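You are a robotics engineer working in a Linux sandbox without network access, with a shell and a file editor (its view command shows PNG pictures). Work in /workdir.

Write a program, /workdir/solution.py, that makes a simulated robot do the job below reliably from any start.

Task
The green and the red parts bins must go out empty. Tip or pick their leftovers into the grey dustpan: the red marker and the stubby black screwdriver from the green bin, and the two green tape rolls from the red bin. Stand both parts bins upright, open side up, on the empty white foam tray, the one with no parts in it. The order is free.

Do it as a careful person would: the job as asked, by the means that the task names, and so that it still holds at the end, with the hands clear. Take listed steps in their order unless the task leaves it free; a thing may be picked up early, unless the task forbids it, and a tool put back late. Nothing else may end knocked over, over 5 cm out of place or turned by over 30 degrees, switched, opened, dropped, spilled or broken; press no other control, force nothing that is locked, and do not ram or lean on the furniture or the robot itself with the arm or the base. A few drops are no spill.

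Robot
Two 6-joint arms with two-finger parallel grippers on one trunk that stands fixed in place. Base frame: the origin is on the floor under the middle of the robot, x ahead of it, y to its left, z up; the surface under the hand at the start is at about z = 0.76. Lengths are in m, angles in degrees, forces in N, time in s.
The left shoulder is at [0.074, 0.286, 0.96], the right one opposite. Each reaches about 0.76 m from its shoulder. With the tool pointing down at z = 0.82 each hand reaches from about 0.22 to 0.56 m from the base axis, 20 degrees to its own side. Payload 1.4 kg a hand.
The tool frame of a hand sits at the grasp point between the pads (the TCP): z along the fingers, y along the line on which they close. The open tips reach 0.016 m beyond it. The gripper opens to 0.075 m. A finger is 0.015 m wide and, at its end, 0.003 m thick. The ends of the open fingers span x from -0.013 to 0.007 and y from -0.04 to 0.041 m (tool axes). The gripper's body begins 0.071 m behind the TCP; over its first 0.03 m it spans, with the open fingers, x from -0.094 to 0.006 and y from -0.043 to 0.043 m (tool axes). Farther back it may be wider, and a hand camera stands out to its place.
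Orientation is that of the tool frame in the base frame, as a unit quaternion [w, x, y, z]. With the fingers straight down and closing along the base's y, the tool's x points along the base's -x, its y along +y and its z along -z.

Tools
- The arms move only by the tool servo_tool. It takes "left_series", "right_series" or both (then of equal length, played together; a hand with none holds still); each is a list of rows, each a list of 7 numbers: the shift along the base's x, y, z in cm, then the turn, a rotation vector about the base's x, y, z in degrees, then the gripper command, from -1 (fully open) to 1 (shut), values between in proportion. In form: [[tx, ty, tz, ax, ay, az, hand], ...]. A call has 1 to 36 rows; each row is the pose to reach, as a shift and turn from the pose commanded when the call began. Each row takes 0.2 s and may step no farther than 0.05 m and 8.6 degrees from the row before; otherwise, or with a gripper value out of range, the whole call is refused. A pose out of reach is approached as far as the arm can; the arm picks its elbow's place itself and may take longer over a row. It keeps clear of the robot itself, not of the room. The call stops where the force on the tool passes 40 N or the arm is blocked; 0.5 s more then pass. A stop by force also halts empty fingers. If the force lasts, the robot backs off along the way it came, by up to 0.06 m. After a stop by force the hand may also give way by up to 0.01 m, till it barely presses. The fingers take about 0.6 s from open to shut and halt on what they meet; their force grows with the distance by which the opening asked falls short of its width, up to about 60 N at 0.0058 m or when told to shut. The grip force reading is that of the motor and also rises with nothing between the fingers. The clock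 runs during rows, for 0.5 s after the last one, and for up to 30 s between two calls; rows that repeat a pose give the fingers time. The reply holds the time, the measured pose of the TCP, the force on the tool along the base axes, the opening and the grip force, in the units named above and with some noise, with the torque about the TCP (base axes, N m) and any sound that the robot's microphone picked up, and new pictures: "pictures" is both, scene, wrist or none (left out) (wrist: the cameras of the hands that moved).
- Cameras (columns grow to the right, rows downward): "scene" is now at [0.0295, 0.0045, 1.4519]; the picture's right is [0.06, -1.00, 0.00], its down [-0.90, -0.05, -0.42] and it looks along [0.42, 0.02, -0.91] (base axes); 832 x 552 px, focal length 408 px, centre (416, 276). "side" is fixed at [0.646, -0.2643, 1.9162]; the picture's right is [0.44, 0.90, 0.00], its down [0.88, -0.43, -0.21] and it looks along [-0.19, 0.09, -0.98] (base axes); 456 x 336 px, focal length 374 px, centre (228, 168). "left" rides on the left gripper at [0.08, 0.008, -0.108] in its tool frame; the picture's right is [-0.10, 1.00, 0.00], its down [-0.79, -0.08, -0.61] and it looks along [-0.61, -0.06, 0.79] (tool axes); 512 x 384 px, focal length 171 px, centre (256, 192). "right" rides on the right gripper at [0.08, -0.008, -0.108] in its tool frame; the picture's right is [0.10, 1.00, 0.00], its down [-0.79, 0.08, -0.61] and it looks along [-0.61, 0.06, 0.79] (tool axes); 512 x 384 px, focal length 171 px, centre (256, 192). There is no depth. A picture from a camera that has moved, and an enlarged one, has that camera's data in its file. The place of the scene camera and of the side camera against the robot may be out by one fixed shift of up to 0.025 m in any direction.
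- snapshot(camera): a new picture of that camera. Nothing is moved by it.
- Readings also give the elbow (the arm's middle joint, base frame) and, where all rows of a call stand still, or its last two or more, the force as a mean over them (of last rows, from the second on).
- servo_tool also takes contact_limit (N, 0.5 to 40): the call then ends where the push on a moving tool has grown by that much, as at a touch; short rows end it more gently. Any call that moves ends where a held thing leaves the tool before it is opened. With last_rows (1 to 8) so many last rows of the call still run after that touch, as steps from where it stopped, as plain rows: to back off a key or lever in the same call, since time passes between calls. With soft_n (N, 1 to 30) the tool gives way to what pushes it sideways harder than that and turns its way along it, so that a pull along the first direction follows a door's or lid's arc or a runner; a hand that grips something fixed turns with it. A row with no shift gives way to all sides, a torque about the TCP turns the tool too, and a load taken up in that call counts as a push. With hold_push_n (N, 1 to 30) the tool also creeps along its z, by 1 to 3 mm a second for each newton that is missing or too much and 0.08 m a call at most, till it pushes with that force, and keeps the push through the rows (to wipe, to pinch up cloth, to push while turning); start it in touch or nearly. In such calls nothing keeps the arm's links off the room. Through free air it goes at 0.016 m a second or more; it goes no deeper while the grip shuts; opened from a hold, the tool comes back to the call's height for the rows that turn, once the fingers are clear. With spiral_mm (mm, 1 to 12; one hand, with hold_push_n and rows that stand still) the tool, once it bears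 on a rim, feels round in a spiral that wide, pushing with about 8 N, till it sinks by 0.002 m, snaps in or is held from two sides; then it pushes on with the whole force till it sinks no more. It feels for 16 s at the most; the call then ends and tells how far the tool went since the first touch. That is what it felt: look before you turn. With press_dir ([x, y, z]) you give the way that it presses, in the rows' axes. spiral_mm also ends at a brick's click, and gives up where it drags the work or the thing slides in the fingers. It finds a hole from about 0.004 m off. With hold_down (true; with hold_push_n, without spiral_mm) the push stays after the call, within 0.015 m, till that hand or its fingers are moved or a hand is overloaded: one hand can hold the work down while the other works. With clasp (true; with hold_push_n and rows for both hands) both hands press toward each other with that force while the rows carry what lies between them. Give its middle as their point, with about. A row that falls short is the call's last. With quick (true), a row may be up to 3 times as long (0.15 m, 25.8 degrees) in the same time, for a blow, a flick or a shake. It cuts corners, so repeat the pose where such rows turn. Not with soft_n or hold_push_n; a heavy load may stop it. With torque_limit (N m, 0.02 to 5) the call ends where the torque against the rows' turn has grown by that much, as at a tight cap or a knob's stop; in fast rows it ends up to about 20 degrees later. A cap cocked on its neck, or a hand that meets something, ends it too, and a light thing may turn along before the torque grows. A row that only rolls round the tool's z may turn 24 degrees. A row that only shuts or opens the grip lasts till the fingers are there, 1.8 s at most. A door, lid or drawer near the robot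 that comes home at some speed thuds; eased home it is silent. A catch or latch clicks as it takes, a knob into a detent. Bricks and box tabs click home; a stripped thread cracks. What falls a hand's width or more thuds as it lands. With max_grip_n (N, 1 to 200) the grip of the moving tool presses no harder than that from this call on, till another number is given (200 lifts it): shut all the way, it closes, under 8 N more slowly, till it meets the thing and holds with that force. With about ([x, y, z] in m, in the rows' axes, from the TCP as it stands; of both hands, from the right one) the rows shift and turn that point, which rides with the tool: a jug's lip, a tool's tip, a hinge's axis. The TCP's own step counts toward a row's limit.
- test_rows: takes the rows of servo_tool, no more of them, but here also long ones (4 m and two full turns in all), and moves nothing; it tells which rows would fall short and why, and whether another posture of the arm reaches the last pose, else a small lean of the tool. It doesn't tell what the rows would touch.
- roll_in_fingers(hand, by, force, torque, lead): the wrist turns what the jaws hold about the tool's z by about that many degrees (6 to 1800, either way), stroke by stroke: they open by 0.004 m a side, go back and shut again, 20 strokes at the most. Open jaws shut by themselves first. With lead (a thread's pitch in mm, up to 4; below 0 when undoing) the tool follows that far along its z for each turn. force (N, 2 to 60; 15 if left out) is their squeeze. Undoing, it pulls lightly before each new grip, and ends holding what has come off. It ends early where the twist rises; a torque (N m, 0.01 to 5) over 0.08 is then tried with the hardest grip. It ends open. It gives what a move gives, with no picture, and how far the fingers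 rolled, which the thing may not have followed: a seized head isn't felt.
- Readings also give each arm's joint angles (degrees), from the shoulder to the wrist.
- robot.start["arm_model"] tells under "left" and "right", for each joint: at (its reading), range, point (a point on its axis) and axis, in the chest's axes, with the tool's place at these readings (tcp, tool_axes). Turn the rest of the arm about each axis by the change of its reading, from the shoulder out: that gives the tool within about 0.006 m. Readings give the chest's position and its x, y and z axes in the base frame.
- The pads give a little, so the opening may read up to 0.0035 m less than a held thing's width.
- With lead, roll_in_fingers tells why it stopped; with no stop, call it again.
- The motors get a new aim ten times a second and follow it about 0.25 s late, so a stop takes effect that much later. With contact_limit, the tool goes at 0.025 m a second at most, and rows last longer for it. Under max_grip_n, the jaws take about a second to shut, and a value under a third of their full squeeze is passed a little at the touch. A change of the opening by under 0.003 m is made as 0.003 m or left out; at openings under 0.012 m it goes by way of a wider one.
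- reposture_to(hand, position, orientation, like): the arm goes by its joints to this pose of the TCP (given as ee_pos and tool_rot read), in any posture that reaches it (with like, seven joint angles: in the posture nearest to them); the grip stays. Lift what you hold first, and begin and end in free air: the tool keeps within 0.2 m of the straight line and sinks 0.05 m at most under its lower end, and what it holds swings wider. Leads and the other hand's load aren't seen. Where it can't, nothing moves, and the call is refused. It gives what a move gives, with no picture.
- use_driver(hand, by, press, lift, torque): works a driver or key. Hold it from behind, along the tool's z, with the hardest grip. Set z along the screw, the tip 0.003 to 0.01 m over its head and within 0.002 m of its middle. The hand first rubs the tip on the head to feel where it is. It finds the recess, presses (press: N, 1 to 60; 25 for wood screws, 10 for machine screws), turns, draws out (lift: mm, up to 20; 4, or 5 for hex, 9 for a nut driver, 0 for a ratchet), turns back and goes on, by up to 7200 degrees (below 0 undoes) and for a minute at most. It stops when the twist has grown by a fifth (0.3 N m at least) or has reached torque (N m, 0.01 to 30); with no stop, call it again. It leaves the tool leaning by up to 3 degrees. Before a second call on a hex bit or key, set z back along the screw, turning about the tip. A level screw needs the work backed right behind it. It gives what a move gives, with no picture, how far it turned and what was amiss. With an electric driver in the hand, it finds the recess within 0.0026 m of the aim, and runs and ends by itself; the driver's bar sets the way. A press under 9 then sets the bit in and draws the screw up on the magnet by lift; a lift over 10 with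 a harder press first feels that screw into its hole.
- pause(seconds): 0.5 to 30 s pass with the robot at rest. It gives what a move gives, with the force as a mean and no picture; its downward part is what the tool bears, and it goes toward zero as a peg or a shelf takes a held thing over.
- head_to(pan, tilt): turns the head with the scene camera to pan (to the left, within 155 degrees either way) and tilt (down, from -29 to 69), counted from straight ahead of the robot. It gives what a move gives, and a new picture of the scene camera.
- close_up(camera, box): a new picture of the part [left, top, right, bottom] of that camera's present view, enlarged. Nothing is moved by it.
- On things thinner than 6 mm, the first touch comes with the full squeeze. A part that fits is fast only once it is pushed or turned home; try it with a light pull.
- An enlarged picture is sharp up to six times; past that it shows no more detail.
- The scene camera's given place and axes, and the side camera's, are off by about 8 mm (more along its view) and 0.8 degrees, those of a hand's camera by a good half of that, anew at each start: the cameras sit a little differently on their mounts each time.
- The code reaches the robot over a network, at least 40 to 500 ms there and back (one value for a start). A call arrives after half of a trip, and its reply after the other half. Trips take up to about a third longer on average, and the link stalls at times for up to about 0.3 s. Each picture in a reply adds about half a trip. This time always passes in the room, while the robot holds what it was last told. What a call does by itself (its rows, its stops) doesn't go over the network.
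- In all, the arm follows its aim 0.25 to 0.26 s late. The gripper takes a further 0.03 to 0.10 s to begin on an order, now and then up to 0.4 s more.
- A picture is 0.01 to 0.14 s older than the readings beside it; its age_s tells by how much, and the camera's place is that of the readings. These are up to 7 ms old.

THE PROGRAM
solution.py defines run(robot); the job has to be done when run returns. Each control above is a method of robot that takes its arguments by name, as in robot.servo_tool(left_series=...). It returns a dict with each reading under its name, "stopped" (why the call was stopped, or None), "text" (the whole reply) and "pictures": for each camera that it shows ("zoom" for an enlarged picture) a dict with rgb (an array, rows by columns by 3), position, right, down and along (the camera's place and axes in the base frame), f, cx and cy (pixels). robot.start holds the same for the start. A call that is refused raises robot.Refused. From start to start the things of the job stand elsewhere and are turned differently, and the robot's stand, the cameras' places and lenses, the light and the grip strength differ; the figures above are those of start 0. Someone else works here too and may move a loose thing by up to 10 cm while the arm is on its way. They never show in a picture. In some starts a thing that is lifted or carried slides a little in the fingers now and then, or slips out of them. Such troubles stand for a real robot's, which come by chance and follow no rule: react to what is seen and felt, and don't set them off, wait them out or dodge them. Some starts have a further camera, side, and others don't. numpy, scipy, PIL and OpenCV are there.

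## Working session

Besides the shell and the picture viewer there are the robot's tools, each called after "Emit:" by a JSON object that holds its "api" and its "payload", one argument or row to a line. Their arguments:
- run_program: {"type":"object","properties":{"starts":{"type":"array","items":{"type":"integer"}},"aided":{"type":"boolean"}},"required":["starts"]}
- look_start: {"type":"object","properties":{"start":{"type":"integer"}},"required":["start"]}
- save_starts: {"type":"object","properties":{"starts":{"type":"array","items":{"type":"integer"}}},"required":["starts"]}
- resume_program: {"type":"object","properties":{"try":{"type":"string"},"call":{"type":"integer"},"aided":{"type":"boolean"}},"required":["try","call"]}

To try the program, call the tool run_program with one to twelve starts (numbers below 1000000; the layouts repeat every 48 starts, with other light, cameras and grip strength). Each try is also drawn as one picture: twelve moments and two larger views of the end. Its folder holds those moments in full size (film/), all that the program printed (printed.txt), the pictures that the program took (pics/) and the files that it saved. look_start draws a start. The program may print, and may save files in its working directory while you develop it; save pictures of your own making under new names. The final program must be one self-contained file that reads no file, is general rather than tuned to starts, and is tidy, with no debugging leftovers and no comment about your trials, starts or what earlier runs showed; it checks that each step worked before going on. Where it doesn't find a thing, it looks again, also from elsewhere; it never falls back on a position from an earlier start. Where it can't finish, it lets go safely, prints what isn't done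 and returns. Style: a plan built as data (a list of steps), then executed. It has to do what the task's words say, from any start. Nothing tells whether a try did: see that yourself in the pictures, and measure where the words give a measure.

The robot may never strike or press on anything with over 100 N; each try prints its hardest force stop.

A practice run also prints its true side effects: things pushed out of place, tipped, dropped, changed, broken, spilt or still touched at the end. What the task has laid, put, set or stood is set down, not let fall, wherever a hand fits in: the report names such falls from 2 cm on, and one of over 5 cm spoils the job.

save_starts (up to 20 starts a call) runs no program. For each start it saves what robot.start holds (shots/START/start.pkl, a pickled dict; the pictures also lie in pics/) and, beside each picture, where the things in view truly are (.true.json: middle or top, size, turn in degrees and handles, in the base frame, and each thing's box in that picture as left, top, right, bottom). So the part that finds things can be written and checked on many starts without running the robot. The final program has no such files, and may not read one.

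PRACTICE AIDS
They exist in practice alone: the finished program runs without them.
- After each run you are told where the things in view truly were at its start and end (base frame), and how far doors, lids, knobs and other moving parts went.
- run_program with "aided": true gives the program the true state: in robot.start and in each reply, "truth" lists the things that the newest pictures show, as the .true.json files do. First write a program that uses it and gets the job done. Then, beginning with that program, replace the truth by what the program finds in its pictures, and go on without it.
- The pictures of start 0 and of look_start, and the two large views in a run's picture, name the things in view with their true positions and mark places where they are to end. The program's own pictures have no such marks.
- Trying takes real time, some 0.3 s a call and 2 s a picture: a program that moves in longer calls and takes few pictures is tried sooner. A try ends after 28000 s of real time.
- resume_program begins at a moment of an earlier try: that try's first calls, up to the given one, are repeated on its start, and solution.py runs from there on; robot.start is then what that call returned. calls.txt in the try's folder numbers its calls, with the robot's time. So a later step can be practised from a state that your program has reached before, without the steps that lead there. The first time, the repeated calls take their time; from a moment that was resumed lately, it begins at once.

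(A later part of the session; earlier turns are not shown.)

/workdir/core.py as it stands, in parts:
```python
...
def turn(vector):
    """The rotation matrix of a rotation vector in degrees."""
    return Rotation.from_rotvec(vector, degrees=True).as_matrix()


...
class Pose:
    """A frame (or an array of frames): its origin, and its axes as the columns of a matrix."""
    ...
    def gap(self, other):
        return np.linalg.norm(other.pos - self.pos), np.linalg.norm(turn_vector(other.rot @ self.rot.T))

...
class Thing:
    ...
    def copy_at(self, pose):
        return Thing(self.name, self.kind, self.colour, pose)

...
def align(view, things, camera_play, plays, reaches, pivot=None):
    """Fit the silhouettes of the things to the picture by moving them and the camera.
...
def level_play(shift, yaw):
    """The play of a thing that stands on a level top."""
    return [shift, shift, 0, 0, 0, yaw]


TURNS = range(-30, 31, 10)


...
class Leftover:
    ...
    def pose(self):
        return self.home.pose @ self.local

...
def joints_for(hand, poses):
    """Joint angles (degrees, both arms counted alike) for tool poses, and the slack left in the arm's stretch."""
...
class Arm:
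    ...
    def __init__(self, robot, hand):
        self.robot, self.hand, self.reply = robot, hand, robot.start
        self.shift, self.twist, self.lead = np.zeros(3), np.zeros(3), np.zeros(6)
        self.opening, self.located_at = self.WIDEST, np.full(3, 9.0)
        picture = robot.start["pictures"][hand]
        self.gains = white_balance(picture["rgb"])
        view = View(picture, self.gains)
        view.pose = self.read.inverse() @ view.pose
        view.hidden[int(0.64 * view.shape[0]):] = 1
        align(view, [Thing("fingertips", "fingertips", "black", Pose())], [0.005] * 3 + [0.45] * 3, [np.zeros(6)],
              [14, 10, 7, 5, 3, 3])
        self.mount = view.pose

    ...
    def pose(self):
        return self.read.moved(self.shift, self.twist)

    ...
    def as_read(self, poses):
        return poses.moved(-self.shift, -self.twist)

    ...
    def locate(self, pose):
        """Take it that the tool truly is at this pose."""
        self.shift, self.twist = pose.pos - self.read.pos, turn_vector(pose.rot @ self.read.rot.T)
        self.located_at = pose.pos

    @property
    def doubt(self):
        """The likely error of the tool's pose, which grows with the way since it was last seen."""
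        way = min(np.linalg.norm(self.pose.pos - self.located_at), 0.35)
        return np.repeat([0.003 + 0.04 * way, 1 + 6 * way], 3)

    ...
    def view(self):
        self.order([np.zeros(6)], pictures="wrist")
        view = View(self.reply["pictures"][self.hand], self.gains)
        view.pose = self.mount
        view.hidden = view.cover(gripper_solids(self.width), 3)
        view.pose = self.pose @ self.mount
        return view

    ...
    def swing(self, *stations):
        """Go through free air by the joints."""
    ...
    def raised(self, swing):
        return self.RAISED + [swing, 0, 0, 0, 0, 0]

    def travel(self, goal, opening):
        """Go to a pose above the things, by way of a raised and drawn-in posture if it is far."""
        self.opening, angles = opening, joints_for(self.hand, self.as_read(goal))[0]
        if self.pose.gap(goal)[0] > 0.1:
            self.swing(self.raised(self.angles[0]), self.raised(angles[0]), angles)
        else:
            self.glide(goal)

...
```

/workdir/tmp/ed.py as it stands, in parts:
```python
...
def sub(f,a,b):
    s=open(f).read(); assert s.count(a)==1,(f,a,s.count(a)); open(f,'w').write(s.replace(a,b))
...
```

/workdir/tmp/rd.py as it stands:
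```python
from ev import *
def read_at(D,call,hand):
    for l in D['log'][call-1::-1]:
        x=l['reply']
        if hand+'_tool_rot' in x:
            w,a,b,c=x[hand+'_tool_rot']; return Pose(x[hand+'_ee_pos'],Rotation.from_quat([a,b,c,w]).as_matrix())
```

```bash
cd /workdir; cat src/a_geom.py; cat src/z_dev.py; cat tmp/ed.py; cat tmp/tr.sh; cat tmp/ms.py
```

```text
"""Empty the red and the green parts bin into the dustpan, and stand both bins on the empty foam tray.

The things are found by fitting their shapes to the pictures. The arm beside the dustpan picks the leftovers out;
the bins are taken by a side wall. The plan at the end lists the steps, and a new look checks each of them.
"""
from collections import namedtuple
from operator import itemgetter

import cv2
import numpy as np
from scipy.spatial.transform import Rotation

BENCH = 0.76
UP = np.array([0.0, 0.0, 1.0])
DOWN = np.diag([-1.0, 1.0, -1.0])
first = itemgetter(0)


# ---------------------------------------------------------------- geometry

def turn(vector):
    """The rotation matrix of a rotation vector in degrees."""
    return Rotation.from_rotvec(vector, degrees=True).as_matrix()


def turn_vector(matrix):
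    return Rotation.from_matrix(matrix).as_rotvec(degrees=True)


def ramp(value, low, high):
    return np.clip((value - low) / (high - low), 0, 1)


def wrap(angle, period=360):
    return (angle + period / 2) % period - period / 2


class Pose:
    """A frame (or an array of frames): its origin, and its axes as the columns of a matrix."""

    def __init__(self, pos=(0, 0, 0), rot=np.eye(3)):
        self.pos, self.rot = np.array(pos, float), np.array(rot, float)

    @staticmethod
    def flat(x, y, z, yaw):
        return Pose(np.stack(np.broadcast_arrays(x, y, z), -1), turn(np.multiply.outer(yaw, UP)))

    def __getitem__(self, index):
        return Pose(self.pos[index], self.rot[index])

    def __matmul__(self, other):
        return Pose(self.pos + (self.rot @ other.pos[..., None])[..., 0], self.rot @ other.rot)

    def inverse(self):
        back = np.swapaxes(self.rot, -1, -2)
        return Pose(-(back @ self.pos[..., None])[..., 0], back)

    def put(self, points):
        origin = self.pos if self.pos.ndim == 1 else self.pos[:, None]
        return np.asarray(points) @ np.swapaxes(self.rot, -1, -2) + origin

    def local(self, points):
        return (np.asarray(points) - self.pos) @ self.rot

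    def moved(self, shift=(0, 0, 0), by=(0, 0, 0)):
        return Pose(self.pos + shift, turn(by) @ self.rot)

    def at_height(self, z):
        return Pose(self.pos * [1, 1, 0] + np.multiply.outer(z, UP), self.rot)

    def toward(self, other, part):
        return self.moved(np.multiply.outer(part, other.pos - self.pos),
                          np.multiply.outer(part, turn_vector(other.rot @ self.rot.T)))

    def gap(self, other):
        return np.linalg.norm(other.pos - self.pos), np.linalg.norm(turn_vector(other.rot @ self.rot.T))

    @property
    def yaw(self):
        return np.degrees(np.arctan2(self.rot[..., 1, 0], self.rot[..., 0, 0]))

    @property
    def tilt(self):
        return np.degrees(np.arccos(np.clip(self.rot[..., 2, 2], -1, 1)))


def combinations(*choices):
    """Every combination of the choices, as one array for each."""
    return [grid.ravel() for grid in np.meshgrid(*choices, indexing="ij")]


def rounded(half_x, half_y, radius, z):
    """The corner points of a level rectangle with rounded corners."""
    return np.array([(sx * (half_x - radius * (1 - np.cos(a))), sy * (half_y - radius * (1 - np.sin(a))), z)
                     for sx in (1, -1) for sy in (1, -1) for a in np.radians([0, 45, 90])])


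def block(xs, ys, zs):
    return np.array([(x, y, z) for x in xs for y in ys for z in zs], float)


def both_sides(solid):
    return [np.array(solid, float), np.array(solid, float) * [1, -1, 1]]


def patch(xs, ys, step=0.003):
    """Points that fill a level rectangle."""
    return block(*[np.linspace(a, b, int(round((b - a) / step)) + 1) for a, b in (xs, ys)], [0])


def rings(*radii):
    angles = np.radians(np.arange(0, 360, 15))
    return np.vstack([np.c_[r * np.cos(angles), r * np.sin(angles), 0 * angles] for r in radii])


def beside(xs, y):
    return both_sides(patch(xs, (y, y)))


# ---------------------------------------------------------------- the shapes of the things

BIN_LENGTH, BIN_WIDTH, BIN_HEIGHT, BIN_SILL, BIN_WALL = 0.1175, 0.075, 0.125, 0.069, 0.003


def bin_solids():
    """A parts bin as convex solids; its x points to the low front wall."""
    def ring(z, inset=0.0):
        draft = 1 - z / BIN_HEIGHT
        return rounded(BIN_LENGTH - 0.003 * draft - inset, BIN_WIDTH - 0.003 * draft - inset, 0.006 - inset, z)

    wall = np.vstack([ring(z, inset) for z in (BIN_SILL, BIN_HEIGHT) for inset in (0, BIN_WALL)])
    x, y = wall[:, 0], wall[:, 1]
    stub = np.vstack([wall[(x > 0) & (y > 0)], block([0.1145, 0.1168], [0.062], [BIN_SILL, BIN_HEIGHT])])
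    return [np.vstack([ring(0), ring(BIN_SILL)]), wall[x < 0], *both_sides(wall[y > 0]), *both_sides(stub)]


def pan_solids():
    """The dustpan as convex solids; its x points from the handle to the lip."""
    side = [(x, y, z) for y in (0.119, 0.1225) for x, z in ((-0.043, 0), (-0.043, 0.049), (0.007, 0.049), (0.161, 0))]
    return [block([-0.043, 0.1715], [-0.1205, 0.1205], [0, 0.002]), *both_sides(side),
            block([-0.043, -0.04], [-0.1225, 0.1225], [0, 0.049]),
            np.vstack([rings(0.011)[:, [2, 0, 1]] + [x, 0, 0.051] for x in (-0.167, -0.04)])]


SOLIDS = {"bin": bin_solids(), "pan": pan_solids(), "bench": [block([0, 0.35], [-0.25, 0.55], [0])],
          "tray": [np.vstack([rounded(0.181, 0.197, 0.012, z) for z in (0, 0.028)])]}
SOLIDS["fingertips"] = both_sides([(0.006, 0.0375, 0.016), (-0.006, 0.0375, 0.016), (0.006, 0.0385, 0.016),
                                   (-0.006, 0.0385, 0.016), (0.006, 0.0375, -0.03), (-0.044, 0.0375, -0.03),
                                   (0.006, 0.0515, -0.03)])

# Cuts through a finger: place along the tool's z, far end along its x, thickness.
FINGER = [(0.016, -0.007, 0.002), (-0.01, -0.03, 0.009), (-0.033, -0.058, 0.016), (-0.046, -0.091, 0.025),
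          (-0.064, -0.091, 0.025)]


def gripper_solids(opening):
    """The fingers and the body of a gripper in its tool frame."""
    cuts = [block([0.007, far], [opening / 2, opening / 2 + thick], [z]) for z, far, thick in FINGER]
    fingers = [solid for pair in zip(cuts, cuts[1:]) for solid in both_sides(np.vstack(pair))]
    return fingers + [block([-0.093, 0.006], [-0.044, 0.044], [-0.056, -0.1]),
                      block([-0.078, -0.013], [-0.03, 0.03], [-0.085, -0.2])]


def camera_solids(hand):
    """The hand camera and its stalk in the tool frame."""
    y = 0.008 if hand == "left" else -0.008
    return [Pose([0.08, y, -0.108], turn([0, -37.6, 0])).put(block([-0.011, 0.011], [-0.0125, 0.0125], [-0.021, 0])),
            block([-0.015, 0.075], [y - 0.008, y + 0.008], [-0.124, -0.115])]


# What stands up from each thing, as boxes (x, y and z limits), and its inner floor (x and y limits, height).
WALLS = {
    "bin": [((-0.1175, 0.1175), (0.0705, 0.076), (0, 0.125)), ((-0.1175, 0.1175), (-0.076, -0.0705), (0, 0.125)),
            ((-0.1175, -0.1115), (-0.075, 0.075), (0, 0.125)), ((-0.1175, -0.108), (-0.07, 0.07), (0.1, 0.115)),
            ((0.1115, 0.1175), (-0.075, 0.075), (0, BIN_SILL)),
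            ((0.113, 0.1175), (0.062, 0.075), (0, 0.125)), ((0.113, 0.1175), (-0.075, -0.062), (0, 0.125))],
    "pan": [((-0.043, -0.04), (-0.1225, 0.1225), (0, 0.049)), ((-0.04, -0.028), (-0.12, 0.12), (0.04, 0.049)),
            ((-0.171, -0.035), (-0.011, 0.011), (0.036, 0.064))] +
           [((x0, x1), ys, (0, z)) for x0, x1, z in ((-0.043, 0.045, 0.049), (0.045, 0.1, 0.037), (0.1, 0.161, 0.019))
            for ys in ((0.119, 0.1225), (-0.1225, -0.119))],
    "tray": [((-0.181, 0.181), ys, (0, 0.028)) for ys in ((0.18, 0.197), (-0.197, -0.18))] +
            [(xs, (-0.197, 0.197), (0, 0.028)) for xs in ((0.165, 0.181), (-0.181, -0.165))]}
FLOORS = {"bin": ((-0.1115, 0.1115), (-0.069, 0.069), 0.004), "pan": ((-0.04, 0.127), (-0.119, 0.119), 0.003),
          "tray": ((-0.165, 0.165), (-0.18, 0.18), 0.02), "bench": ((0.0, 0.35), (-0.25, 0.55), 0.0)}
DARK_LIP = ((0.127, 0.18), (-0.135, 0.135), (0, 0.003))
WORK_AREA = ((0.2, 0.75), (-0.7, 0.65))


# The leftovers. Each has its number, its body as boxes, the height of its middle and that at which it is seen, a mark
# (a point and its colour) and its looks: colour, points that have it, groups of points that don't, and a weight.
LEFTOVERS = {
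    "tape": dict(
        count=2, middle=0.009, height=0.019, mark=((0.025, 0, 0), "green"), turns=range(0, 360, 90),
        body=[((-0.031, 0.031), (-0.016, 0.016), (0, 0.019)), ((-0.016, 0.016), (-0.031, 0.031), (0, 0.019)),
              ((-0.024, 0.024), (-0.024, 0.024), (0, 0.019))],
        looks=[("green", rings(0.0225, 0.026), [rings(0.011, 0.0155)], 0.65),
               ("green", rings(0.025, 0.028), [rings(0.04, 0.045)], 0.35)]),
    "marker": dict(
        count=1, middle=0.009, height=0.009, mark=((0.047, 0, 0), "red"), turns=range(0, 360, 8),
        body=[((-0.0675, 0.0675), (-0.009, 0.009), (0, 0.018))],
        looks=[("red", patch((0.031, 0.064), (-0.006, 0.006)),
                [*beside((0.031, 0.064), 0.015), patch((0.073, 0.079), (-0.006, 0.006)),
                 patch((0.006, 0.018), (-0.006, 0.006))], 0.4),
               ("red", patch((-0.065, -0.059), (-0.004, 0.004)), [patch((-0.05, -0.044), (-0.004, 0.004))], 0.2),
               ("white", patch((-0.05, 0.02), (-0.005, 0.005)), [patch((0.031, 0.049), (-0.006, 0.006))], 0.2),
               ("white", patch((-0.05, 0.02), (-0.006, 0.006)), [np.vstack(beside((-0.05, 0.02), 0.014))], 0.2)]),
    "screwdriver": dict(
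        count=1, middle=0.0165, height=0.0165, mark=((-0.024, 0, 0), "black"), turns=range(0, 360, 8),
        body=[((-0.0475, 0.002), (-0.018, 0.018), (0, 0.034)), ((0, 0.0475), (-0.003, 0.003), (0, 0.02))],
        looks=[("black", patch((-0.044, -0.004), (-0.012, 0.012)),
                [*beside((-0.044, -0.002), 0.024), patch((-0.057, -0.057), (-0.015, 0.015)),
                 np.vstack(beside((0.01, 0.013), 0.01) + beside((0.01, 0.013), 0.015))], 0.8),
               ("black", patch((0.034, 0.046), (-0.001, 0.001), 0.002),
                [np.vstack(beside((0.034, 0.046), 0.008))], 0.1),
               ("grey", patch((0.008, 0.046), (-0.001, 0.001), 0.002),
                [np.vstack(beside((0.012, 0.046), 0.008))], 0.1)])}


import pickle, time, traceback, builtins
np.set_printoptions(precision=4, suppress=True, linewidth=200)


def print(*a):
    DEV.say(*a)
    if not str(a[0]).startswith('Next'):
        builtins.print(f'[{len(DEV.log)}]', *[str(x)[:110] for x in a])


class DEV:
    log, views, lines = [], [], []

    @staticmethod
    def say(*a):
        DEV.lines.append(' '.join(map(str, a)))

    @staticmethod
    def keep(tag, job, view, arm=None, tool=None):
        x = DEV.log[-1]['reply']['pictures']; hand = 'zoom' if 'zoom' in x else 'scene' if 'scene' in x else list(x)[0]
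        if tag == 'look' and hand != arm.hand: return
        gains = job.gains if hand in ('zoom', 'scene') else [a for a in job.arms if a.hand == hand][0].gains
        DEV.views.append(dict(call=len(DEV.log), tag=tag, hand=hand, pose=(view.pose.pos, view.pose.rot),
                              prior=None if tool is None else (tool.pos, tool.rot), mount=(arm.mount.pos, arm.mount.rot) if arm else None,
                              gains=gains, hidden=np.packbits(view.hidden > .5), edge=job.bench.pose.pos[0],
                              things={t.name: (t.pose.pos.copy(), t.pose.rot.copy()) for t in job.others()}))

    @staticmethod
    def seen(tag, job, view, arm=None, tool=None, seen=None):
        things = job.others()
        s = ' '.join(f'{t.name[:3]} {t.match:.2f}/{t.seen}' for t in things if t.seen)
        if arm:
            s += f' d {np.round((seen.pos - tool.pos) * 1000, 1)} {np.round(turn_vector(seen.rot @ tool.rot.T), 1)}'
        else:
            s += ' | ' + ' '.join(f'{t.name[:3]} {t.pose.pos[0]:.3f},{t.pose.pos[1]:.3f},{t.pose.yaw:.0f}' for t in things) + f' edge {job.bench.pose.pos[0]:.3f}'
        DEV.say(f'  [{len(DEV.log)}] {tag}', s)
        DEV.keep(tag, job, view, arm, tool)

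    @staticmethod
    def hold(arm, view, shape, taken):
        t = view.pose @ arm.mount.inverse()
        DEV.say(f'  [{len(DEV.log)}] hold {shape.match:.2f}/{shape.seen} d {np.round((t.pos - taken.pos) * 1000, 1)} {np.round(turn_vector(t.rot @ taken.rot.T), 1)} w {arm.width}')
        DEV.views.append(dict(call=len(DEV.log), tag='hold', hand=arm.hand, pose=(view.pose.pos, view.pose.rot), prior=(taken.pos, taken.rot),
                              mount=(arm.mount.pos, arm.mount.rot), gains=arm.gains, hidden=np.packbits(view.hidden > .5), edge=0,
                              things={shape.name: (shape.pose.pos, shape.pose.rot)}))

    @staticmethod
    def noted(job, view, homes, found):
        DEV.say(f'  [{len(DEV.log)}]   ' + ' '.join(f'{"" if i in job.items else "X"}{"" if i in found else "old:"}{i.home.name[:3]}/{i.kind[:2]} {i.local.pos[0]:.3f},{i.local.pos[1]:.3f},{i.local.yaw:.0f} s{i.score:.2f} |'
                                                    for i in found + [i for i in job.items if i not in found and i.home in homes]))
        DEV.keep('note', job, view)
        DEV.views[-1]['homes'] = [h.name for h in homes]


class Spy:
    def __init__(self, robot):
        self._robot, self.start, self.Refused = robot, robot.start, robot.Refused

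    def __getattr__(self, name):
        def call(**kw):
            reply = getattr(self._robot, name)(**kw)
            DEV.log.append(dict(name=name, kw=kw, reply=reply))
            extra = [l for l in reply['text'].split('\n') if any(w in l for w in ('reach', 'sound', 'short', 'heard'))]
            if extra or (reply['stopped'] and 'contact_limit' not in kw):
                DEV.say(f'  [{len(DEV.log)}] !!', extra, reply['stopped'])
            return reply
        return call


_run = run


def run(robot):
    t0 = time.process_time()
    try:
        _run(Spy(robot))
    except Exception:
        builtins.print(traceback.format_exc()); DEV.say(traceback.format_exc())
    pickle.dump(dict(start=robot.start, log=DEV.log, views=DEV.views), open('log.pkl', 'wb'))
    open('dev.txt', 'w').write('\n'.join(DEV.lines) + '\n')
    print('END pics', len({v['call'] for v in DEV.views}), f'cpu {time.process_time() - t0:.0f}')
K='/workdir/src/c_kin.py'; J='/workdir/src/e_job.py'; B='/workdir/src/b_view.py'; A='/workdir/src/a_geom.py'; P='/workdir/src/d_plan.py'; Z='/workdir/src/z_dev.py'
def sub(f,a,b):
    s=open(f).read(); assert s.count(a)==1,(f,a,s.count(a)); open(f,'w').write(s.replace(a,b))
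def between(f,a,b,new):
    s=open(f).read(); assert s.count(a)==1,(f,a,s.count(a)); i=s.index(a); j=s.index(b,i+1); open(f,'w').write(s[:i]+new+s[j:])
#!/bin/bash
# tr.sh RUN [before] [after] [max]
grep -m${4:-9} -B${2:-8} -A${3:-0} 'Trouble' /workdir/runs/$1/dev.txt | cut -c1-210
from rd import *
import time
np.set_printoptions(suppress=True,linewidth=200)
from multiprocessing import Pool
R=dict(pickle.load(open('he.pkl','rb')))
def fit(view,things,doubt,pivot,starts):
    given,fits=view.pose,[]
    for st in starts:
        view.pose,trials=given@st,[t.copy_at(t.pose) for t in things]
        align(view,trials,doubt,[level_play(.002,.5)]*len(things),[30,24,18,12,8,5],pivot)
        align(view,trials,doubt/3,[level_play(.003,1)]*len(things),[8,5,3,3,3],pivot)
        fits.append((sum(t.match*t.seen for t in trials),view.pose,trials))
    return fits
ring=lambda r,n:[np.array([r*np.cos(a),r*np.sin(a),0]) for a in np.arange(n)*2*np.pi/n]
SETS={'single':[], 'rot':[Pose(rot=turn(b)) for b in ring(12,6)],'shift':[Pose(b) for b in ring(.035,6)],
      'corner':[Pose(b) for b in block([-.025,.025],[-.025,.025],[-.02,.02])],'grid':[Pose(b) for b in patch((-.03,.03),(-.03,.03),.03)]}
def one(run):
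    rng=np.random.default_rng(int(run.split('start')[1])); D=pickle.load(open('/workdir/runs/'+run+'/log.pkl','rb')); out=[]
    seq=R[run]; far=[e for p,e in zip([None]+seq,seq) if e['tag']=='look' and e['ok'] and e['true'][0][2]>.88 and (p is None or p['hand']!=e['hand'] or np.linalg.norm(p['read'][0]-e['read'][0])>.1)]
    for e in [far[i] for i in rng.choice(len(far),2,replace=False)]:
        v=[v for v in D['views'] if v['call']==e['call'] and v['tag']=='look'][-1]; V,T,x=view_of(D,v); M=Pose(*v['mount']); true=Pose(*e['true'])
        for size in (1,1.6):
            u=lambda: (lambda a:a/np.linalg.norm(a))(rng.normal(size=3))
            tool=true.moved(u()*.027*size,u()*6*size); row=[]; F0=None
            for k,S in SETS.items():
                V.pose=tool@M; F=fit(V,list(T.values()),np.repeat([.017,3.1],3),tool.pos,S or [Pose()]); F0=F0 or F
                sc,pose,tr=max(F+F0,key=first); m=[t.match for t in tr if t.seen>40] or [1]; d,a=(pose@M.inverse()).gap(true); row.append([size,min(m),np.mean(m),d*1000,a,int(run[:3]),int(run.split("start")[1]),e["call"]])
            out.append(row)
    return out
if __name__=='__main__':
    with Pool(2) as p: A=np.array(sum(p.map(one,list(R)),[]))
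    np.save('ms.npy',A)
    for size in (1,1.6):
      for i,k in enumerate(SETS):
        B=A[A[:,0,0]==size][:,i]; good=(B[:,3]<10)&(B[:,4]<2.5)
        print(size,k,len(B),'good',good.mean().round(2),'strict acc',(B[:,1]>.62).mean().round(2),'false',((B[:,1]>.62)&~good).sum(),'loose acc',(B[:,2]>.4).mean().round(2),'false',((B[:,2]>.4)&~good).sum())
      print(np.round(B[~good],1))
```

```bash
cd /workdir; cat src/d_plan.py; cat tmp/ws.py; cat tmp/he2.py; cat tmp/mk.py
```

```text
# ---------------------------------------------------------------- planning

def edge_points(solids, step=0.007):
    """Points along the edges of eight-cornered solids."""
    points = []
    for solid in solids:
        for a, b in ((a, a | bit) for a in range(8) for bit in (1, 2, 4) if not a & bit):
            points.append(np.linspace(solid[a], solid[b], int(np.linalg.norm(solid[b] - solid[a]) / step) + 2))
    return np.unique(np.round(np.vstack(points) / 0.002), axis=0) * 0.002


def clearance(poses, points, walls, far=0.03):
    """For each pose of a body, the distance from its points to the nearest wall; walls reach down to the bench."""
    room = np.full(len(poses.pos), far)
    size = np.linalg.norm(points, axis=1).max() + far
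    for frame, (xs, ys, zs) in walls:
        local = frame.inverse() @ poses
        low, high = np.array([xs[0], ys[0], -9]), np.array([xs[1], ys[1], zs[1]])
        near = np.linalg.norm(local.pos - np.clip(local.pos, low, high), axis=1) < size
        if near.any():
            cloud = local.rot[near].astype(np.float32) @ points.T.astype(np.float32)
            cloud += (local.pos[near] - (low + high) / 2).astype(np.float32)[..., None]
            cloud = np.maximum(abs(cloud) - ((high - low) / 2).astype(np.float32)[:, None], 0)
            room[near] = np.minimum(room[near], np.sqrt(np.einsum("nip,nip->np", cloud, cloud).min(1)))
    return room


def hand_clearance(hand, poses, openings, walls, astride=False):
    """The same for a hand. Unless it is to be astride a wall, the gap between its fingertips counts as part of it."""
    room = np.zeros(len(openings))
    for opening in np.unique(openings):
        gap = [] if astride else [block([0, 0], [-opening / 2, opening / 2], [0.016, 0.016])]
        points = edge_points(gripper_solids(opening) + camera_solids(hand) + gap)
        room[openings == opening] = clearance(poses[openings == opening], points, walls)
    return room


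def risk(room):
    """The cost of passing a thing at this distance."""
    return 4 * np.exp(-room / 0.004) + 50 * (room < 0.003)


def strain(margin):
    """The cost of working this near to the limit of the arm's reach."""
    return 1.5 * (1 - np.clip(margin, 0, 1)) ** 2 + 50 * (margin < 0.1)


def tool_axes(yaw, tilt, lean=0):
    """The tool pointing down, then tilted about its closing line, leaned sideways and turned about the vertical."""
    angles = np.stack(np.broadcast_arrays(yaw, lean, np.negative(tilt)), -1)
    return Rotation.from_euler("ZXY", angles, degrees=True).as_matrix() @ DOWN


def both_ways(skews):
    return np.concatenate([np.array(skews), np.array(skews) + 180])


class Grips:
    """Ways to take a thing: the tool's poses in its frame, the openings before and after the grip, and the costs.

    Where there is a stroke, the fingers don't grip but rake the thing that far along its y.
    """

    def __init__(self, pose, opening, width, cost, stroke=0):
        self.pose, self.opening, self.width, self.cost, self.stroke = pose, opening, width, cost, stroke

    def __getitem__(self, index):
        return Grips(self.pose[index], self.opening[index], self.width[index], self.cost[index], self.stroke)


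# The ways to pinch each leftover: where along it and how far aside, its width there, the height of the fingertips
# and a cost; then the shifts, turns, leans and openings to choose from. The second way takes a roll by its wall.
Pinch = namedtuple("Pinch", "along aside width gap cost shift yaw lean opening")
PINCHES = {
    "tape": [Pinch(0, 0, 0.062, 0.002, 0, [-0.004, 0, 0.004], range(0, 360, 10), 0, 0.075),
             Pinch(0, [-0.021, 0.021], 0.016, 0.007, 3, 0, range(0, 360, 10), 0, 0.036)],
    "marker": [Pinch(0, 0, 0.018, 0.002, 0, [-0.03, -0.015, 0, 0.015, 0.03], both_ways(range(-20, 21, 10)),
                     [-10, 0, 10], [0.032, 0.046])],
    "screwdriver": [Pinch(-0.023, 0, 0.034, 0.002, 0, [-0.01, 0, 0.01], both_ways(range(-30, 31, 10)),
                          range(-20, 21, 10), [0.05, 0.06])]}


def pinches(hand, item, walls):
    """The ways to pinch a leftover between these walls."""
    along, aside, width, gap, cost, shift, yaw, lean, opening, tilt = np.hstack(
        [combinations(*pinch, range(-10, 46, 5)) for pinch in PINCHES[item.kind]])
    rot, height = tool_axes(yaw, tilt, lean), LEFTOVERS[item.kind]["middle"]
    spin = yaw * (item.kind == "tape")
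    pos = (turn(spin[:, None] * UP) @ np.c_[along + shift, aside, 0 * aside + height][..., None])[..., 0]
    pos -= rot @ [-0.003 - 0.2 * (height - 0.009), 0, 0.007 - (height - 0.009)]
    tips = np.min([(rot @ [x, 0, 0.016])[:, 2] for x in (-0.007, 0.007)], axis=0) - abs(rot[:, 2, 1]) * opening / 2
    poses = Pose(pos - rot[:, :, 2] * ((pos[:, 2] + tips - gap) / rot[:, 2, 2])[:, None], rot)
    skew = abs(wrap(yaw - spin, 180))
    fit = (opening - width / np.cos(np.radians(skew)) - 0.022 * np.tan(np.radians(skew))) / 2
    cost += 0.5 * risk(fit) + (skew / 40) ** 2 + (lean / 30) ** 2 + ((tilt - 15) / 60) ** 2
    grips = Grips(poses, opening, width, cost + 0.2 * (shift / shift.max()) ** 2)[cost < 10]
    grips.cost += risk(hand_clearance(hand, item.pose @ grips.pose, grips.opening, walls))
    return grips


def rakes(hand, item, walls):
    """The ways to set the shut fingers behind a leftover, so as to draw it away from a wall."""
    pinch, steps = PINCHES[item.kind][0], np.arange(0.01, 0.07, 0.01)
    side = max((1, -1), key=lambda side: clearance(item.pose[None], block([pinch.along], side * steps, [0]), walls)[0])
    short, shift, yaw, lean, tilt = combinations(np.arange(-0.004, pinch.width / 2 + 0.009, 0.003), pinch.shift[::2],
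                                                 range(0, 360, 15), range(-30, 31, 15), range(0, 31, 10))
    rot, shut = tool_axes(yaw, tilt, lean), np.zeros(len(yaw))
    tips = rot @ block([-0.007, 0.007], [-0.003, 0.003], [0.016]).T
    poses = Pose(np.c_[pinch.along + shift, side * (short - pinch.width / 2 - (side * tips[:, 1]).max(1)),
                       0.003 - tips[:, 2].min(1)], rot)
    grips = Grips(poses, shut, shut, 8 + short / 0.003 + (lean / 40) ** 2 + (shift / 0.03) ** 2, side * 0.028)
    grips = grips[hand_clearance(hand, item.pose @ grips.pose, shut, walls) > 0.002]
    grips.cost += risk(hand_clearance(hand, item.pose @ grips.pose.moved([0, grips.stroke, 0]), grips.opening, walls))
    return grips


def leftover_grips(hand, item, walls):
    """The ways to pinch a leftover and, if most of them have no room, the ways to rake it free."""
    ways = [pinches(hand, item, walls)]
    if item.kind != "tape" and np.mean(ways[0].cost < 20) < 0.05:
        ways.append(rakes(hand, item, walls))
    return [grips for grips in ways if len(grips.cost)]


def hover(poses, top=BENCH + BIN_HEIGHT):
    """Tool poses raised till the fingertips pass over a height."""
    return poses.at_height(np.maximum(poses.pos[..., 2], top + 0.04))


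def reach_cost(arm, poses, top=BENCH + BIN_HEIGHT):
    return strain(np.minimum(arm.margin(poses), arm.margin(hover(poses, top))))


def plan_pick(arm, item, walls, near=None):
    """The best way to get hold of a leftover, and how much of its cost is due to the arm's reach."""
    choices, anywhere = [], np.inf
    for grips in leftover_grips(arm.hand, item, walls):
        poses, anywhere = item.pose @ grips.pose, min(anywhere, grips.cost.min())
        grips.cost += reach_cost(arm, poses)
        change = 0 if near is None else 1.5 * np.linalg.norm(poses.rot - near.rot, axis=(1, 2))
        choices.append(grips[np.argmin(grips.cost + change)])
    best = min(choices, key=lambda grip: grip.cost)
    return best, best.cost - anywhere


def plan_drop(arm, kind, grip, pan, wishes, things, items):
    """The best place for a leftover in the dustpan near those wished for, as a pose in the pan's frame."""
    x, y, yaw = combinations(np.arange(0.005, 0.081, 0.005), np.arange(-0.09, 0.091, 0.005), np.arange(0, 360, 15))
    spots = Pose.flat(x, y, FLOORS["pan"][2], yaw)
    cost = np.min([np.hypot(x - wish[0], y - wish[1]) / 0.015 + 3 * rank for rank, wish in enumerate(wishes)], axis=0)
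    cost += reach_cost(arm, pan.pose @ spots @ grip.pose, BENCH + 0.05)
    if kind != "tape":
        cost += 2 * np.sin(np.radians(yaw)) ** 2
    keep = np.argsort(cost + 3 * (np.round(x / 0.005) % 3 + np.round(y / 0.005) % 3 > 0))[:2500]
    spots, cost = spots[keep], cost[keep]
    body, openings = edge_points([block(*box) for box in LEFTOVERS[kind]["body"]]), np.full(len(cost), grip.opening)
    for walls, for_body, for_hand in ((walls_of(things), 2, 2), (walls_of(items), 0.8, 0.5)):
        cost += for_body * risk(clearance(pan.pose @ spots, body, walls))
        cost += for_hand * risk(hand_clearance(arm.hand, pan.pose @ spots @ grip.pose, openings, walls))
    DEV.say("   drop", kind, round(cost.min(), 1), spots[np.argmin(cost)].pos, spots[np.argmin(cost)].yaw)  # DEV
    return spots[np.argmin(cost)]


def bin_grips():
    """The ways to take a bin by a side wall."""
    side, along, yaw, tilt, opening = combinations([1, -1], np.arange(-0.06, 0.061, 0.02), [0, 180],
                                                   [10, 18, 25, 30, 35], [0.018, 0.03])
    depth = np.where(tilt > 30, 0.022, 0.03)
    poses = Pose(np.c_[along, side * (BIN_WIDTH - 0.002), BIN_HEIGHT - depth], tool_axes(yaw, tilt))
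    cost = 0.5 * risk((opening - BIN_WALL) / 2) + (along / 0.07) ** 2 + ((tilt - 20) / 40) ** 2
    return Grips(poses, opening, np.full(len(cost), BIN_WALL), cost)


BIN_GRIPS, RELEASE, HEADROOM = bin_grips(), 0.016, 0.045
FOOTPRINT = np.vstack([edge_points([block([-BIN_LENGTH, BIN_LENGTH], [-BIN_WIDTH, BIN_WIDTH], [0, 0])]),
                       patch((-0.09, 0.09), (-0.045, 0.045), 0.03)])


def carry_way(start, goal, others):
    """A bin's poses from above its start to above its goal: along the bench, or just over what is in the way."""
    way = start.toward(goal, np.linspace(0, 1, int(start.gap(goal)[0] / 0.02) + 4)).at_height(BENCH)
    heights = np.full(len(way.pos), BENCH + 0.003)
    for other in others:
        room = clearance(way, FOOTPRINT, [(other.pose, other.box)], 0.06)
        if np.any(room <= min(0.012, 0.7 * room[0], 0.7 * room[-1] or 1)):
            near = room <= min(0.04, 0.7 * room[-1])
            heights = np.maximum(heights, near * (other.top + HEADROOM))
    heights = np.maximum.accumulate(heights[::-1])[::-1]
    for k in range(1, len(heights)):
        heights[k] = max(heights[k], heights[k - 1] - 0.02)
    return way.at_height(heights)


def plan_carry(arms, start, goal, others):
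    """The best way to move a bin: cost, arm, grip."""
    way, walls = carry_way(start, goal, others), walls_of(others)
    highest = np.flatnonzero(way.pos[:, 2] == way.pos[0, 2])[-1]
    stations = [start, start.moved(UP * 0.07), way[0], way[highest], way[-1], goal.moved(UP * 0.07), goal]
    best = (np.inf, None, None)
    for arm in arms:
        cost = BIN_GRIPS.cost + strain(np.min([arm.margin(station @ BIN_GRIPS.pose) for station in stations], axis=0))
        keep = np.argsort(cost)[:60]
        keep = keep[cost[keep] < 10]
        if len(keep):
            grips = BIN_GRIPS[keep]
            cost = cost[keep] + risk(hand_clearance(arm.hand, start @ grips.pose, grips.opening, walls, True))
            cost += risk(hand_clearance(arm.hand, goal @ grips.pose, np.full(len(keep), RELEASE), walls, True))
            plan = (cost.min() + 8 * (way.pos[0, 2] - BENCH), arm, grips[np.argmin(cost)])
            best = min(best, plan, key=first)
    return best


def cheapest(goals, costs, more, tries=40):
    """The goal with the least cost, of which a part is known for all and the rest is worked out one by one."""
    best = (np.inf, None)
    for k in np.argsort(costs)[:tries]:
        if costs[k] < min(best[0], 50):
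            best = min(best, (costs[k] + more(goals[k]), goals[k]), key=first)
    return best


def tray_slots(start, tray, others, side):
    """Places for a bin on the tray, the first one at the far side, and their costs."""
    x, y, yaw = combinations([-0.028, -0.014, 0], np.arange(-0.102, 0.103, 0.004), [0, 180])
    slots = tray.pose @ Pose.flat(x, y, FLOORS["tray"][2], yaw)
    bins = [other for other in others if other.kind == "bin"]
    cost = risk(clearance(slots, FOOTPRINT, [(other.pose, other.box) for other in bins]))
    cost += 2 * risk(clearance(slots, FOOTPRINT * 0.97, tray.walls())) + (wrap(slots.yaw - start.yaw) / 100) ** 2
    if not any(tray.holds(other.pose.pos) for other in bins):
        cost += 60 * np.maximum(side * (slots.pos[:, 1] - tray.pose.pos[1]) + 0.094, 0)
    return slots, cost


def plan_stand(arms, start, tray, others, side, tries=40):
    """The best place on the tray for a bin: cost, pose."""
    slots, costs = tray_slots(start, tray, others, side)
    return cheapest(slots, costs, lambda slot: plan_carry(arms, start, slot, others)[0], tries)


def plan_shift(arms, picker, parts_bin, items, tray, others, edge):
    """The best place on the bench for a bin, where it can be emptied and taken on from: cost, pose."""
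    start = parts_bin.pose
    x, y, yaw = combinations(np.arange(0.095, 0.16, 0.015), np.arange(-0.1, 0.25, 0.01), np.arange(-60, 61, 7.5))
    spots = Pose.flat(edge + x, y, BENCH, start.yaw + yaw)
    room = clearance(spots, FOOTPRINT, [(other.pose, other.box) for other in others])
    cost = 2 * risk(room - 0.004) + (yaw / 50) ** 2 + 2 * np.linalg.norm(spots.pos - start.pos, axis=1)
    cost += 20 * np.maximum(0.11 - x, 0)
    keep = cost < cost.min() + 10
    spots, cost = spots[keep], cost[keep]
    for item in items:
        costs = np.min([grips.cost[k] + reach_cost(picker, spots @ item.local @ grips.pose[k])
                        for grips in leftover_grips(picker.hand, item, parts_bin.walls())
                        for k in np.argsort(grips.cost)[:150]], axis=0)
        cost += costs - costs.min()
    return cheapest(spots, cost, lambda spot: plan_carry(arms, start, spot, others)[0] +
                    min(plan_stand(arms, spot, tray, others, SIDE[picker.hand], 2)[0], 30))


def plan_view(arm, points, weights, walls):
    """The pose from which the hand camera best shows some points: the weight shown, the pose, which are shown."""
    steps = np.arange(-0.12, 0.121, 0.04)
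    dx, dy, yaw, tilt, lean = combinations(steps, steps, np.arange(-90, 91, 30), [0, 15, 30], [-20, 0, 20])
    top = max(frame.pos[2] + box[2][1] for frame, box in walls)
    poses = Pose(np.average(points, axis=0, weights=weights) + np.c_[dx, dy, 0 * dx], tool_axes(yaw, tilt, lean))
    poses = poses.at_height(top + 0.055)
    poses = poses[arm.margin(poses) > 0.4]
    if len(poses.pos) == 0:
        return 0, None, None
    eyes = poses @ arm.mount
    x, y, z = np.moveaxis(eyes.inverse().put(points), -1, 0)
    shown = (abs(x) < 1.1 * z) & (y > -0.95 * z) & (y < -0.15 * z) & in_sight(eyes.pos, points, walls)
    way = points - eyes.pos[:, None]
    worth = (shown * -way[..., 2] / np.linalg.norm(way, axis=2)) @ weights
    best = np.argmax(worth)
    return worth[best], poses[best], shown[best]
from rd import *
import time
np.set_printoptions(suppress=True,linewidth=200)
from multiprocessing import Pool
R=dict(pickle.load(open('he.pkl','rb')))
ring=lambda r,n:[np.array([r*np.cos(a),r*np.sin(a),0]) for a in np.arange(n)*2*np.pi/n]
def one(run):
    rng=np.random.default_rng(int(run.split('start')[1])); D=pickle.load(open('/workdir/runs/'+run+'/log.pkl','rb')); out=[]
    seq=R[run]; far=[e for p,e in zip([None]+seq,seq) if e['tag']=='watch' and np.linalg.norm(p['read'][0]-e['read'][0])>.15 and e['read'][0][1]<-.15]
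    for e in far[:2]:
        v=[v for v in D['views'] if v['call']==e['call'] and v['tag']=='watch'][-1]; V,T,x=view_of(D,v); true=Pose(*e['true'])
        name=min(('red bin','green bin'),key=lambda n:np.linalg.norm(T[n].pose.put([0,0,.1])-true.pos)); B0=T[name].pose; held=B0.inverse()@true
        for size in (1,1.5):
            u=lambda: (lambda a:a/np.linalg.norm(a))(rng.normal(size=3)*[1,1,.4])
            prior=true.moved(u()*.03*size,u()*6*size)@held.inverse(); F=[]; t0=time.time()
            for sh in [np.zeros(3)]+ring(.035,6):
                tr=[t.copy_at(prior.moved(sh) if n==name else t.pose) for n,t in T.items()]; b=[t for t in tr if t.name==name][0]
                align(V,tr,np.zeros(6),[[.015,.015,.006,4,4,4] if t is b else level_play(.004,1) for t in tr],[36,28,20,14,8,5,3,3])
                d,a=b.pose.gap(B0); F.append((b.match,b.seen,d*1000,a))
            out.append([size,*F[0],*max(F,key=first),int(run[:3]),int(run.split("start")[1]),e["call"],time.time()-t0])
    return out
if __name__=='__main__':
    with Pool(2) as p: A=np.array(sum(p.map(one,list(R)),[]))
    np.save('ws.npy',A)
    for size in (1,1.5):
        B=A[A[:,0]==size]
        for o,k in ((1,'single'),(5,'multi')):
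            good=(B[:,o+2]<10)&(B[:,o+3]<4); print(size,k,len(B),'good',good.mean().round(2),'match of good',np.percentile(B[good,o],[0,5,50]).round(2),'match of bad',np.sort(B[~good,o]).round(2),'t',B[:,-1].mean().round(1))
        print(B[~good].round(1))
from ev import *
R=pickle.load(open('he.pkl','rb'))
def err(e): r,t=Pose(*e['read']),Pose(*e['true']); return t.pos-r.pos,turn_vector(t.rot@r.rot.T)
def ang(e): return joints_for(e['hand'],Pose(*e['read']))[0]
def swung(e,o): s,t=err(o); return s,turn(UP*(ang(e)[0]-ang(o)[0]))@t
def swung2(e,o): s,t=err(o); Q=turn(UP*(ang(e)[0]-ang(o)[0])); return Q@s,Q@t
def near(e,H): return min(H,key=lambda o:np.linalg.norm(ang(o)-ang(e))+.01*(e['call']-o['call']))
def nearp(e,H): return min(H,key=lambda o:np.linalg.norm(o['read'][0]-e['read'][0])+.0001*(e['call']-o['call']))
P={'zero':lambda e,H:(np.zeros(3),np.zeros(3)),'last':lambda e,H:err(H[-1]),'swung':lambda e,H:swung(e,H[-1]),'swung2':lambda e,H:swung2(e,H[-1]),
   'near':lambda e,H:err(near(e,H)),'nearp':lambda e,H:err(nearp(e,H)),'near+sw':lambda e,H:swung(e,near(e,H)),'nearp+sw':lambda e,H:swung(e,nearp(e,H)),'nearp+sw2':lambda e,H:swung2(e,nearp(e,H))}
if __name__=='__main__':
  for hand,tag in (('left','look'),('right','look'),('right','watch')):
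    E={k:[] for k in P}; F=[]
    for run,seq in R:
        H=[]
        for e in seq:
            if e['hand']!=hand or not e['ok']: continue
            s,t=err(e)
            if not H and tag==e['tag']: F.append((np.linalg.norm(s)*1000,np.linalg.norm(t)))
            if H and e['tag']==tag and np.linalg.norm(e['read'][0]-H[-1]['read'][0])>.15:
                for k,f in P.items(): a,b=f(e,H); E[k].append((np.linalg.norm(a-s)*1000,np.linalg.norm(b-t)))
            H.append(e)
    print(hand,tag,len(E['zero']),'first',np.percentile(F,[50,90,100],axis=0).T.round(1).tolist() if F else '')
    for k in P: print('  ',k.ljust(10),np.percentile(E[k],[50,90,99,100],axis=0).T.round(1).tolist())
import pickle,sys,subprocess
S=eval(open('/workdir/tmp/scenes.txt').read()); out=[]
for s,ev in S.items():
    d=pickle.load(open(f'/workdir/shots/{s%48}/start.pkl','rb')); out.append((list(d['left_ee_pos'][:2])+list(d['right_ee_pos'][:2]),ev))
subprocess.run('/workdir/build.sh')
open('/workdir/solution.py','a').write(open('/workdir/tmp/chaos.py').read()+'\nSCENES = '+repr(out)+'\n')
```

```bash
cd /workdir; cp -r src tmp/src_before_fix; cat tmp/rd.py; cat tmp/he.py; cd tmp; python3 he2.py; grep -c . /dev/null; nproc
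```

```text
from ev import *
def read_at(D,call,hand):
    for l in D['log'][call-1::-1]:
        x=l['reply']
        if hand+'_tool_rot' in x:
            w,a,b,c=x[hand+'_tool_rot']; return Pose(x[hand+'_ee_pos'],Rotation.from_quat([a,b,c,w]).as_matrix())
from rd import *
out=[]
for run in sorted(glob.glob('/workdir/runs/02[0-57]_*')):
    D=pickle.load(open(run+'/log.pkl','rb')); L=open(run+'/dev.txt').read().split('\n')
    seq=[]; vs=[v for v in D['views'] if v['tag'] in('look','watch')]
    for v in vs:
        # the arm that moved last
        hand=v['hand'] if v['tag']=='look' else [('left' if 'left_series' in l['kw'] else 'right') for l in D['log'][:v['call']] if l['name']=='servo_tool'][-1]
        line=[l for l in L if l.startswith(f"  [{v['call']}] {v['tag']}")][-1]
        import re
        m=[(float(a),int(b)) for a,b in re.findall(r'(-?\d\.\d\d)/(\d+)',line)]
        d=np.array([float(x) for x in re.findall(r'-?\d+\.\d*(?:e[-+]\d+)?',line.split(' d ')[1])])
        ok=min([a for a,b in m if b>40] or [1])>.62 if v['tag']=='look' else True
        read=read_at(D,v['call'],hand); pr=Pose(*v['prior']); true=pr.moved(d[:3]/1000,d[3:])
        seq.append(dict(hand=hand,tag=v['tag'],call=v['call'],ok=ok,read=(read.pos,read.rot),true=(true.pos,true.rot),d=d))
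    out.append((run.split('/')[-1],seq))
pickle.dump(out,open('he.pkl','wb'))
left look 494 first [[11.3, 17.9, 27.3], [2.9, 4.9, 7.2]]
   zero       [[11.1, 18.6, 24.9, 39.8], [2.9, 4.8, 7.3, 7.9]]
   last       [[6.7, 12.2, 20.3, 44.8], [1.7, 3.3, 4.9, 5.3]]
   swung      [[6.7, 12.2, 20.3, 44.8], [1.2, 2.3, 3.8, 5.1]]
   swung2     [[8.6, 15.6, 22.3, 37.0], [1.2, 2.3, 3.8, 5.1]]
   near       [[4.7, 10.1, 16.6, 40.6], [1.1, 2.5, 4.1, 6.0]]
   nearp      [[4.7, 9.6, 14.7, 39.0], [1.0, 2.4, 3.8, 6.1]]
   near+sw    [[4.7, 10.1, 16.6, 40.6], [0.9, 1.8, 3.0, 5.6]]
   nearp+sw   [[4.7, 9.6, 14.7, 39.0], [0.9, 2.0, 3.2, 5.7]]
   nearp+sw2  [[4.8, 9.6, 17.4, 39.3], [0.9, 2.0, 3.2, 5.7]]
right look 110 first [[12.4, 22.3, 27.6], [3.2, 5.9, 8.1]]
   zero       [[11.2, 20.5, 25.4, 36.1], [3.0, 5.7, 7.6, 8.3]]
   last       [[11.3, 22.0, 26.6, 28.6], [2.2, 3.3, 4.8, 4.9]]
   swung      [[11.3, 22.0, 26.6, 28.6], [1.6, 3.1, 4.8, 4.9]]
   swung2     [[12.5, 26.2, 36.1, 45.6], [1.6, 3.1, 4.8, 4.9]]
   near       [[6.5, 12.8, 16.7, 28.2], [1.3, 2.3, 3.0, 3.3]]
   nearp      [[5.4, 8.6, 11.8, 15.0], [1.1, 1.7, 2.7, 3.0]]
   near+sw    [[6.5, 12.8, 16.7, 28.2], [1.2, 2.3, 3.1, 3.3]]
   nearp+sw   [[5.4, 8.6, 11.8, 15.0], [1.0, 1.9, 2.7, 2.7]]
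   nearp+sw2  [[5.6, 9.1, 14.3, 16.2], [1.0, 1.9, 2.7, 2.7]]
right watch 144 first 
   zero       [[12.8, 27.1, 41.3, 46.1], [3.1, 6.2, 8.4, 11.7]]
   last       [[9.2, 25.1, 31.1, 38.7], [2.4, 5.5, 6.8, 7.2]]
   swung      [[9.2, 25.1, 31.1, 38.7], [1.9, 4.4, 6.4, 8.6]]
   swung2     [[14.3, 31.8, 47.3, 52.4], [1.9, 4.4, 6.4, 8.6]]
   near       [[11.0, 27.0, 40.8, 42.2], [2.2, 4.4, 7.6, 8.6]]
   nearp      [[10.9, 27.4, 40.6, 42.2], [2.2, 4.3, 7.2, 8.6]]
   near+sw    [[11.0, 27.0, 40.8, 42.2], [2.0, 4.2, 6.4, 8.8]]
   nearp+sw   [[10.9, 27.4, 40.6, 42.2], [1.9, 4.2, 6.3, 8.8]]
   nearp+sw2  [[15.4, 33.9, 44.0, 48.0], [1.9, 4.2, 6.3, 8.8]]
0
2
```

```bash
cd /workdir/tmp; cat > e1.py <<'EOF'
from ed import *
sub(K,'''        self.opening, self.located_at = self.WIDEST, np.full(3, 9.0)
''','''        self.opening, self.errors = self.WIDEST, [(np.full(3, 9.0), self.shift, self.twist)]
''')
sub(K,'''        self.located_at = pose.pos
''','''        self.errors.append((pose.pos, self.shift, self.twist))

    def recall(self, point):
        """Expect the error that was seen nearest to a point; a later sight counts a little more."""
        distances = [np.linalg.norm(place - point) - 0.0005 * k for k, (place, _, _) in enumerate(self.errors)]
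        _, self.shift, self.twist = self.errors[np.argmin(distances)]
''')
sub(K,'''np.linalg.norm(self.pose.pos - self.located_at), 0.35)''','''np.linalg.norm(self.pose.pos - self.errors[-1][0]), 0.35)''')
sub(K,'''        self.opening, angles = opening, joints_for(self.hand, self.as_read(goal))[0]
        if self.pose.gap(goal)[0] > 0.1:
            self.swing(self.raised(self.angles[0]), self.raised(angles[0]), angles)
''','''        self.opening = opening
        if self.pose.gap(goal)[0] > 0.1:
            angles = joints_for(self.hand, self.as_read(goal))[0]
            self.swing(self.raised(self.angles[0]), self.raised(angles[0]), angles)
''')
sub(B,'''TURNS = range(-30, 31, 10)
''','''def fit_camera(view, things, pivot, doubt, by=(0, 0, 0)):
    """Fit a hand's camera, first turned by some degrees, to copies of the things: outline matched, pose, copies."""
    given, trials = view.pose, [thing.copy_at(thing.pose) for thing in things]
    view.pose = given @ Pose(rot=turn(by))
    align(view, trials, doubt, [level_play(0.002, 0.5)] * len(things), [30, 24, 18, 12, 8, 5], pivot)
    align(view, trials, doubt / 3, [level_play(0.003, 1)] * len(things), [8, 5, 3, 3, 3], pivot)
    found, view.pose = view.pose, given
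    return sum(trial.match * trial.seen for trial in trials), found, trials


TURNS = range(-30, 31, 10)
''')
EOF
python3 e1.py; grep -n "located_at\|\.match\|\.seen\b" ../src/*.py | grep -v DEV | cut -c1-170
```

```text
../src/b_view.py:109:        self.match, self.seen = 0.0, 0
../src/b_view.py:159:    thing.seen, thing.match = body.sum(), 0.0
../src/b_view.py:160:    if thing.seen > 30:
../src/b_view.py:164:        thing.match = np.mean(np.where(clear, ramp(abs(miss), 3.5, 1), -spill)[body])
../src/b_view.py:218:    return sum(trial.match * trial.seen for trial in trials), found, trials
../src/b_view.py:244:        fits.append((trial.match - loyalty * (start is not pose), trial.pose))
../src/c_kin.py:139:        return view.pose @ self.mount.inverse() if shape.seen > 30 and shape.match > 0.3 else taken
../src/e_job.py:87:                fits.append((sum(trial.match for trial in trials), view.pose, trials))
../src/e_job.py:149:            matches = [thing.match for thing in things if thing.seen > 40] or [1]
../src/e_job.py:171:        if not arm.loaded or (parts_bin.seen > 40 and parts_bin.match < 0.2):
../src/e_job.py:174:        doubtful = [thing for thing in self.others(parts_bin) if thing.seen > 60 and thing.match < 0.55]
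../src/z_dev.py:33:        s = ' '.join(f'{t.name[:3]} {t.match:.2f}/{t.seen}' for t in things if t.seen)
```

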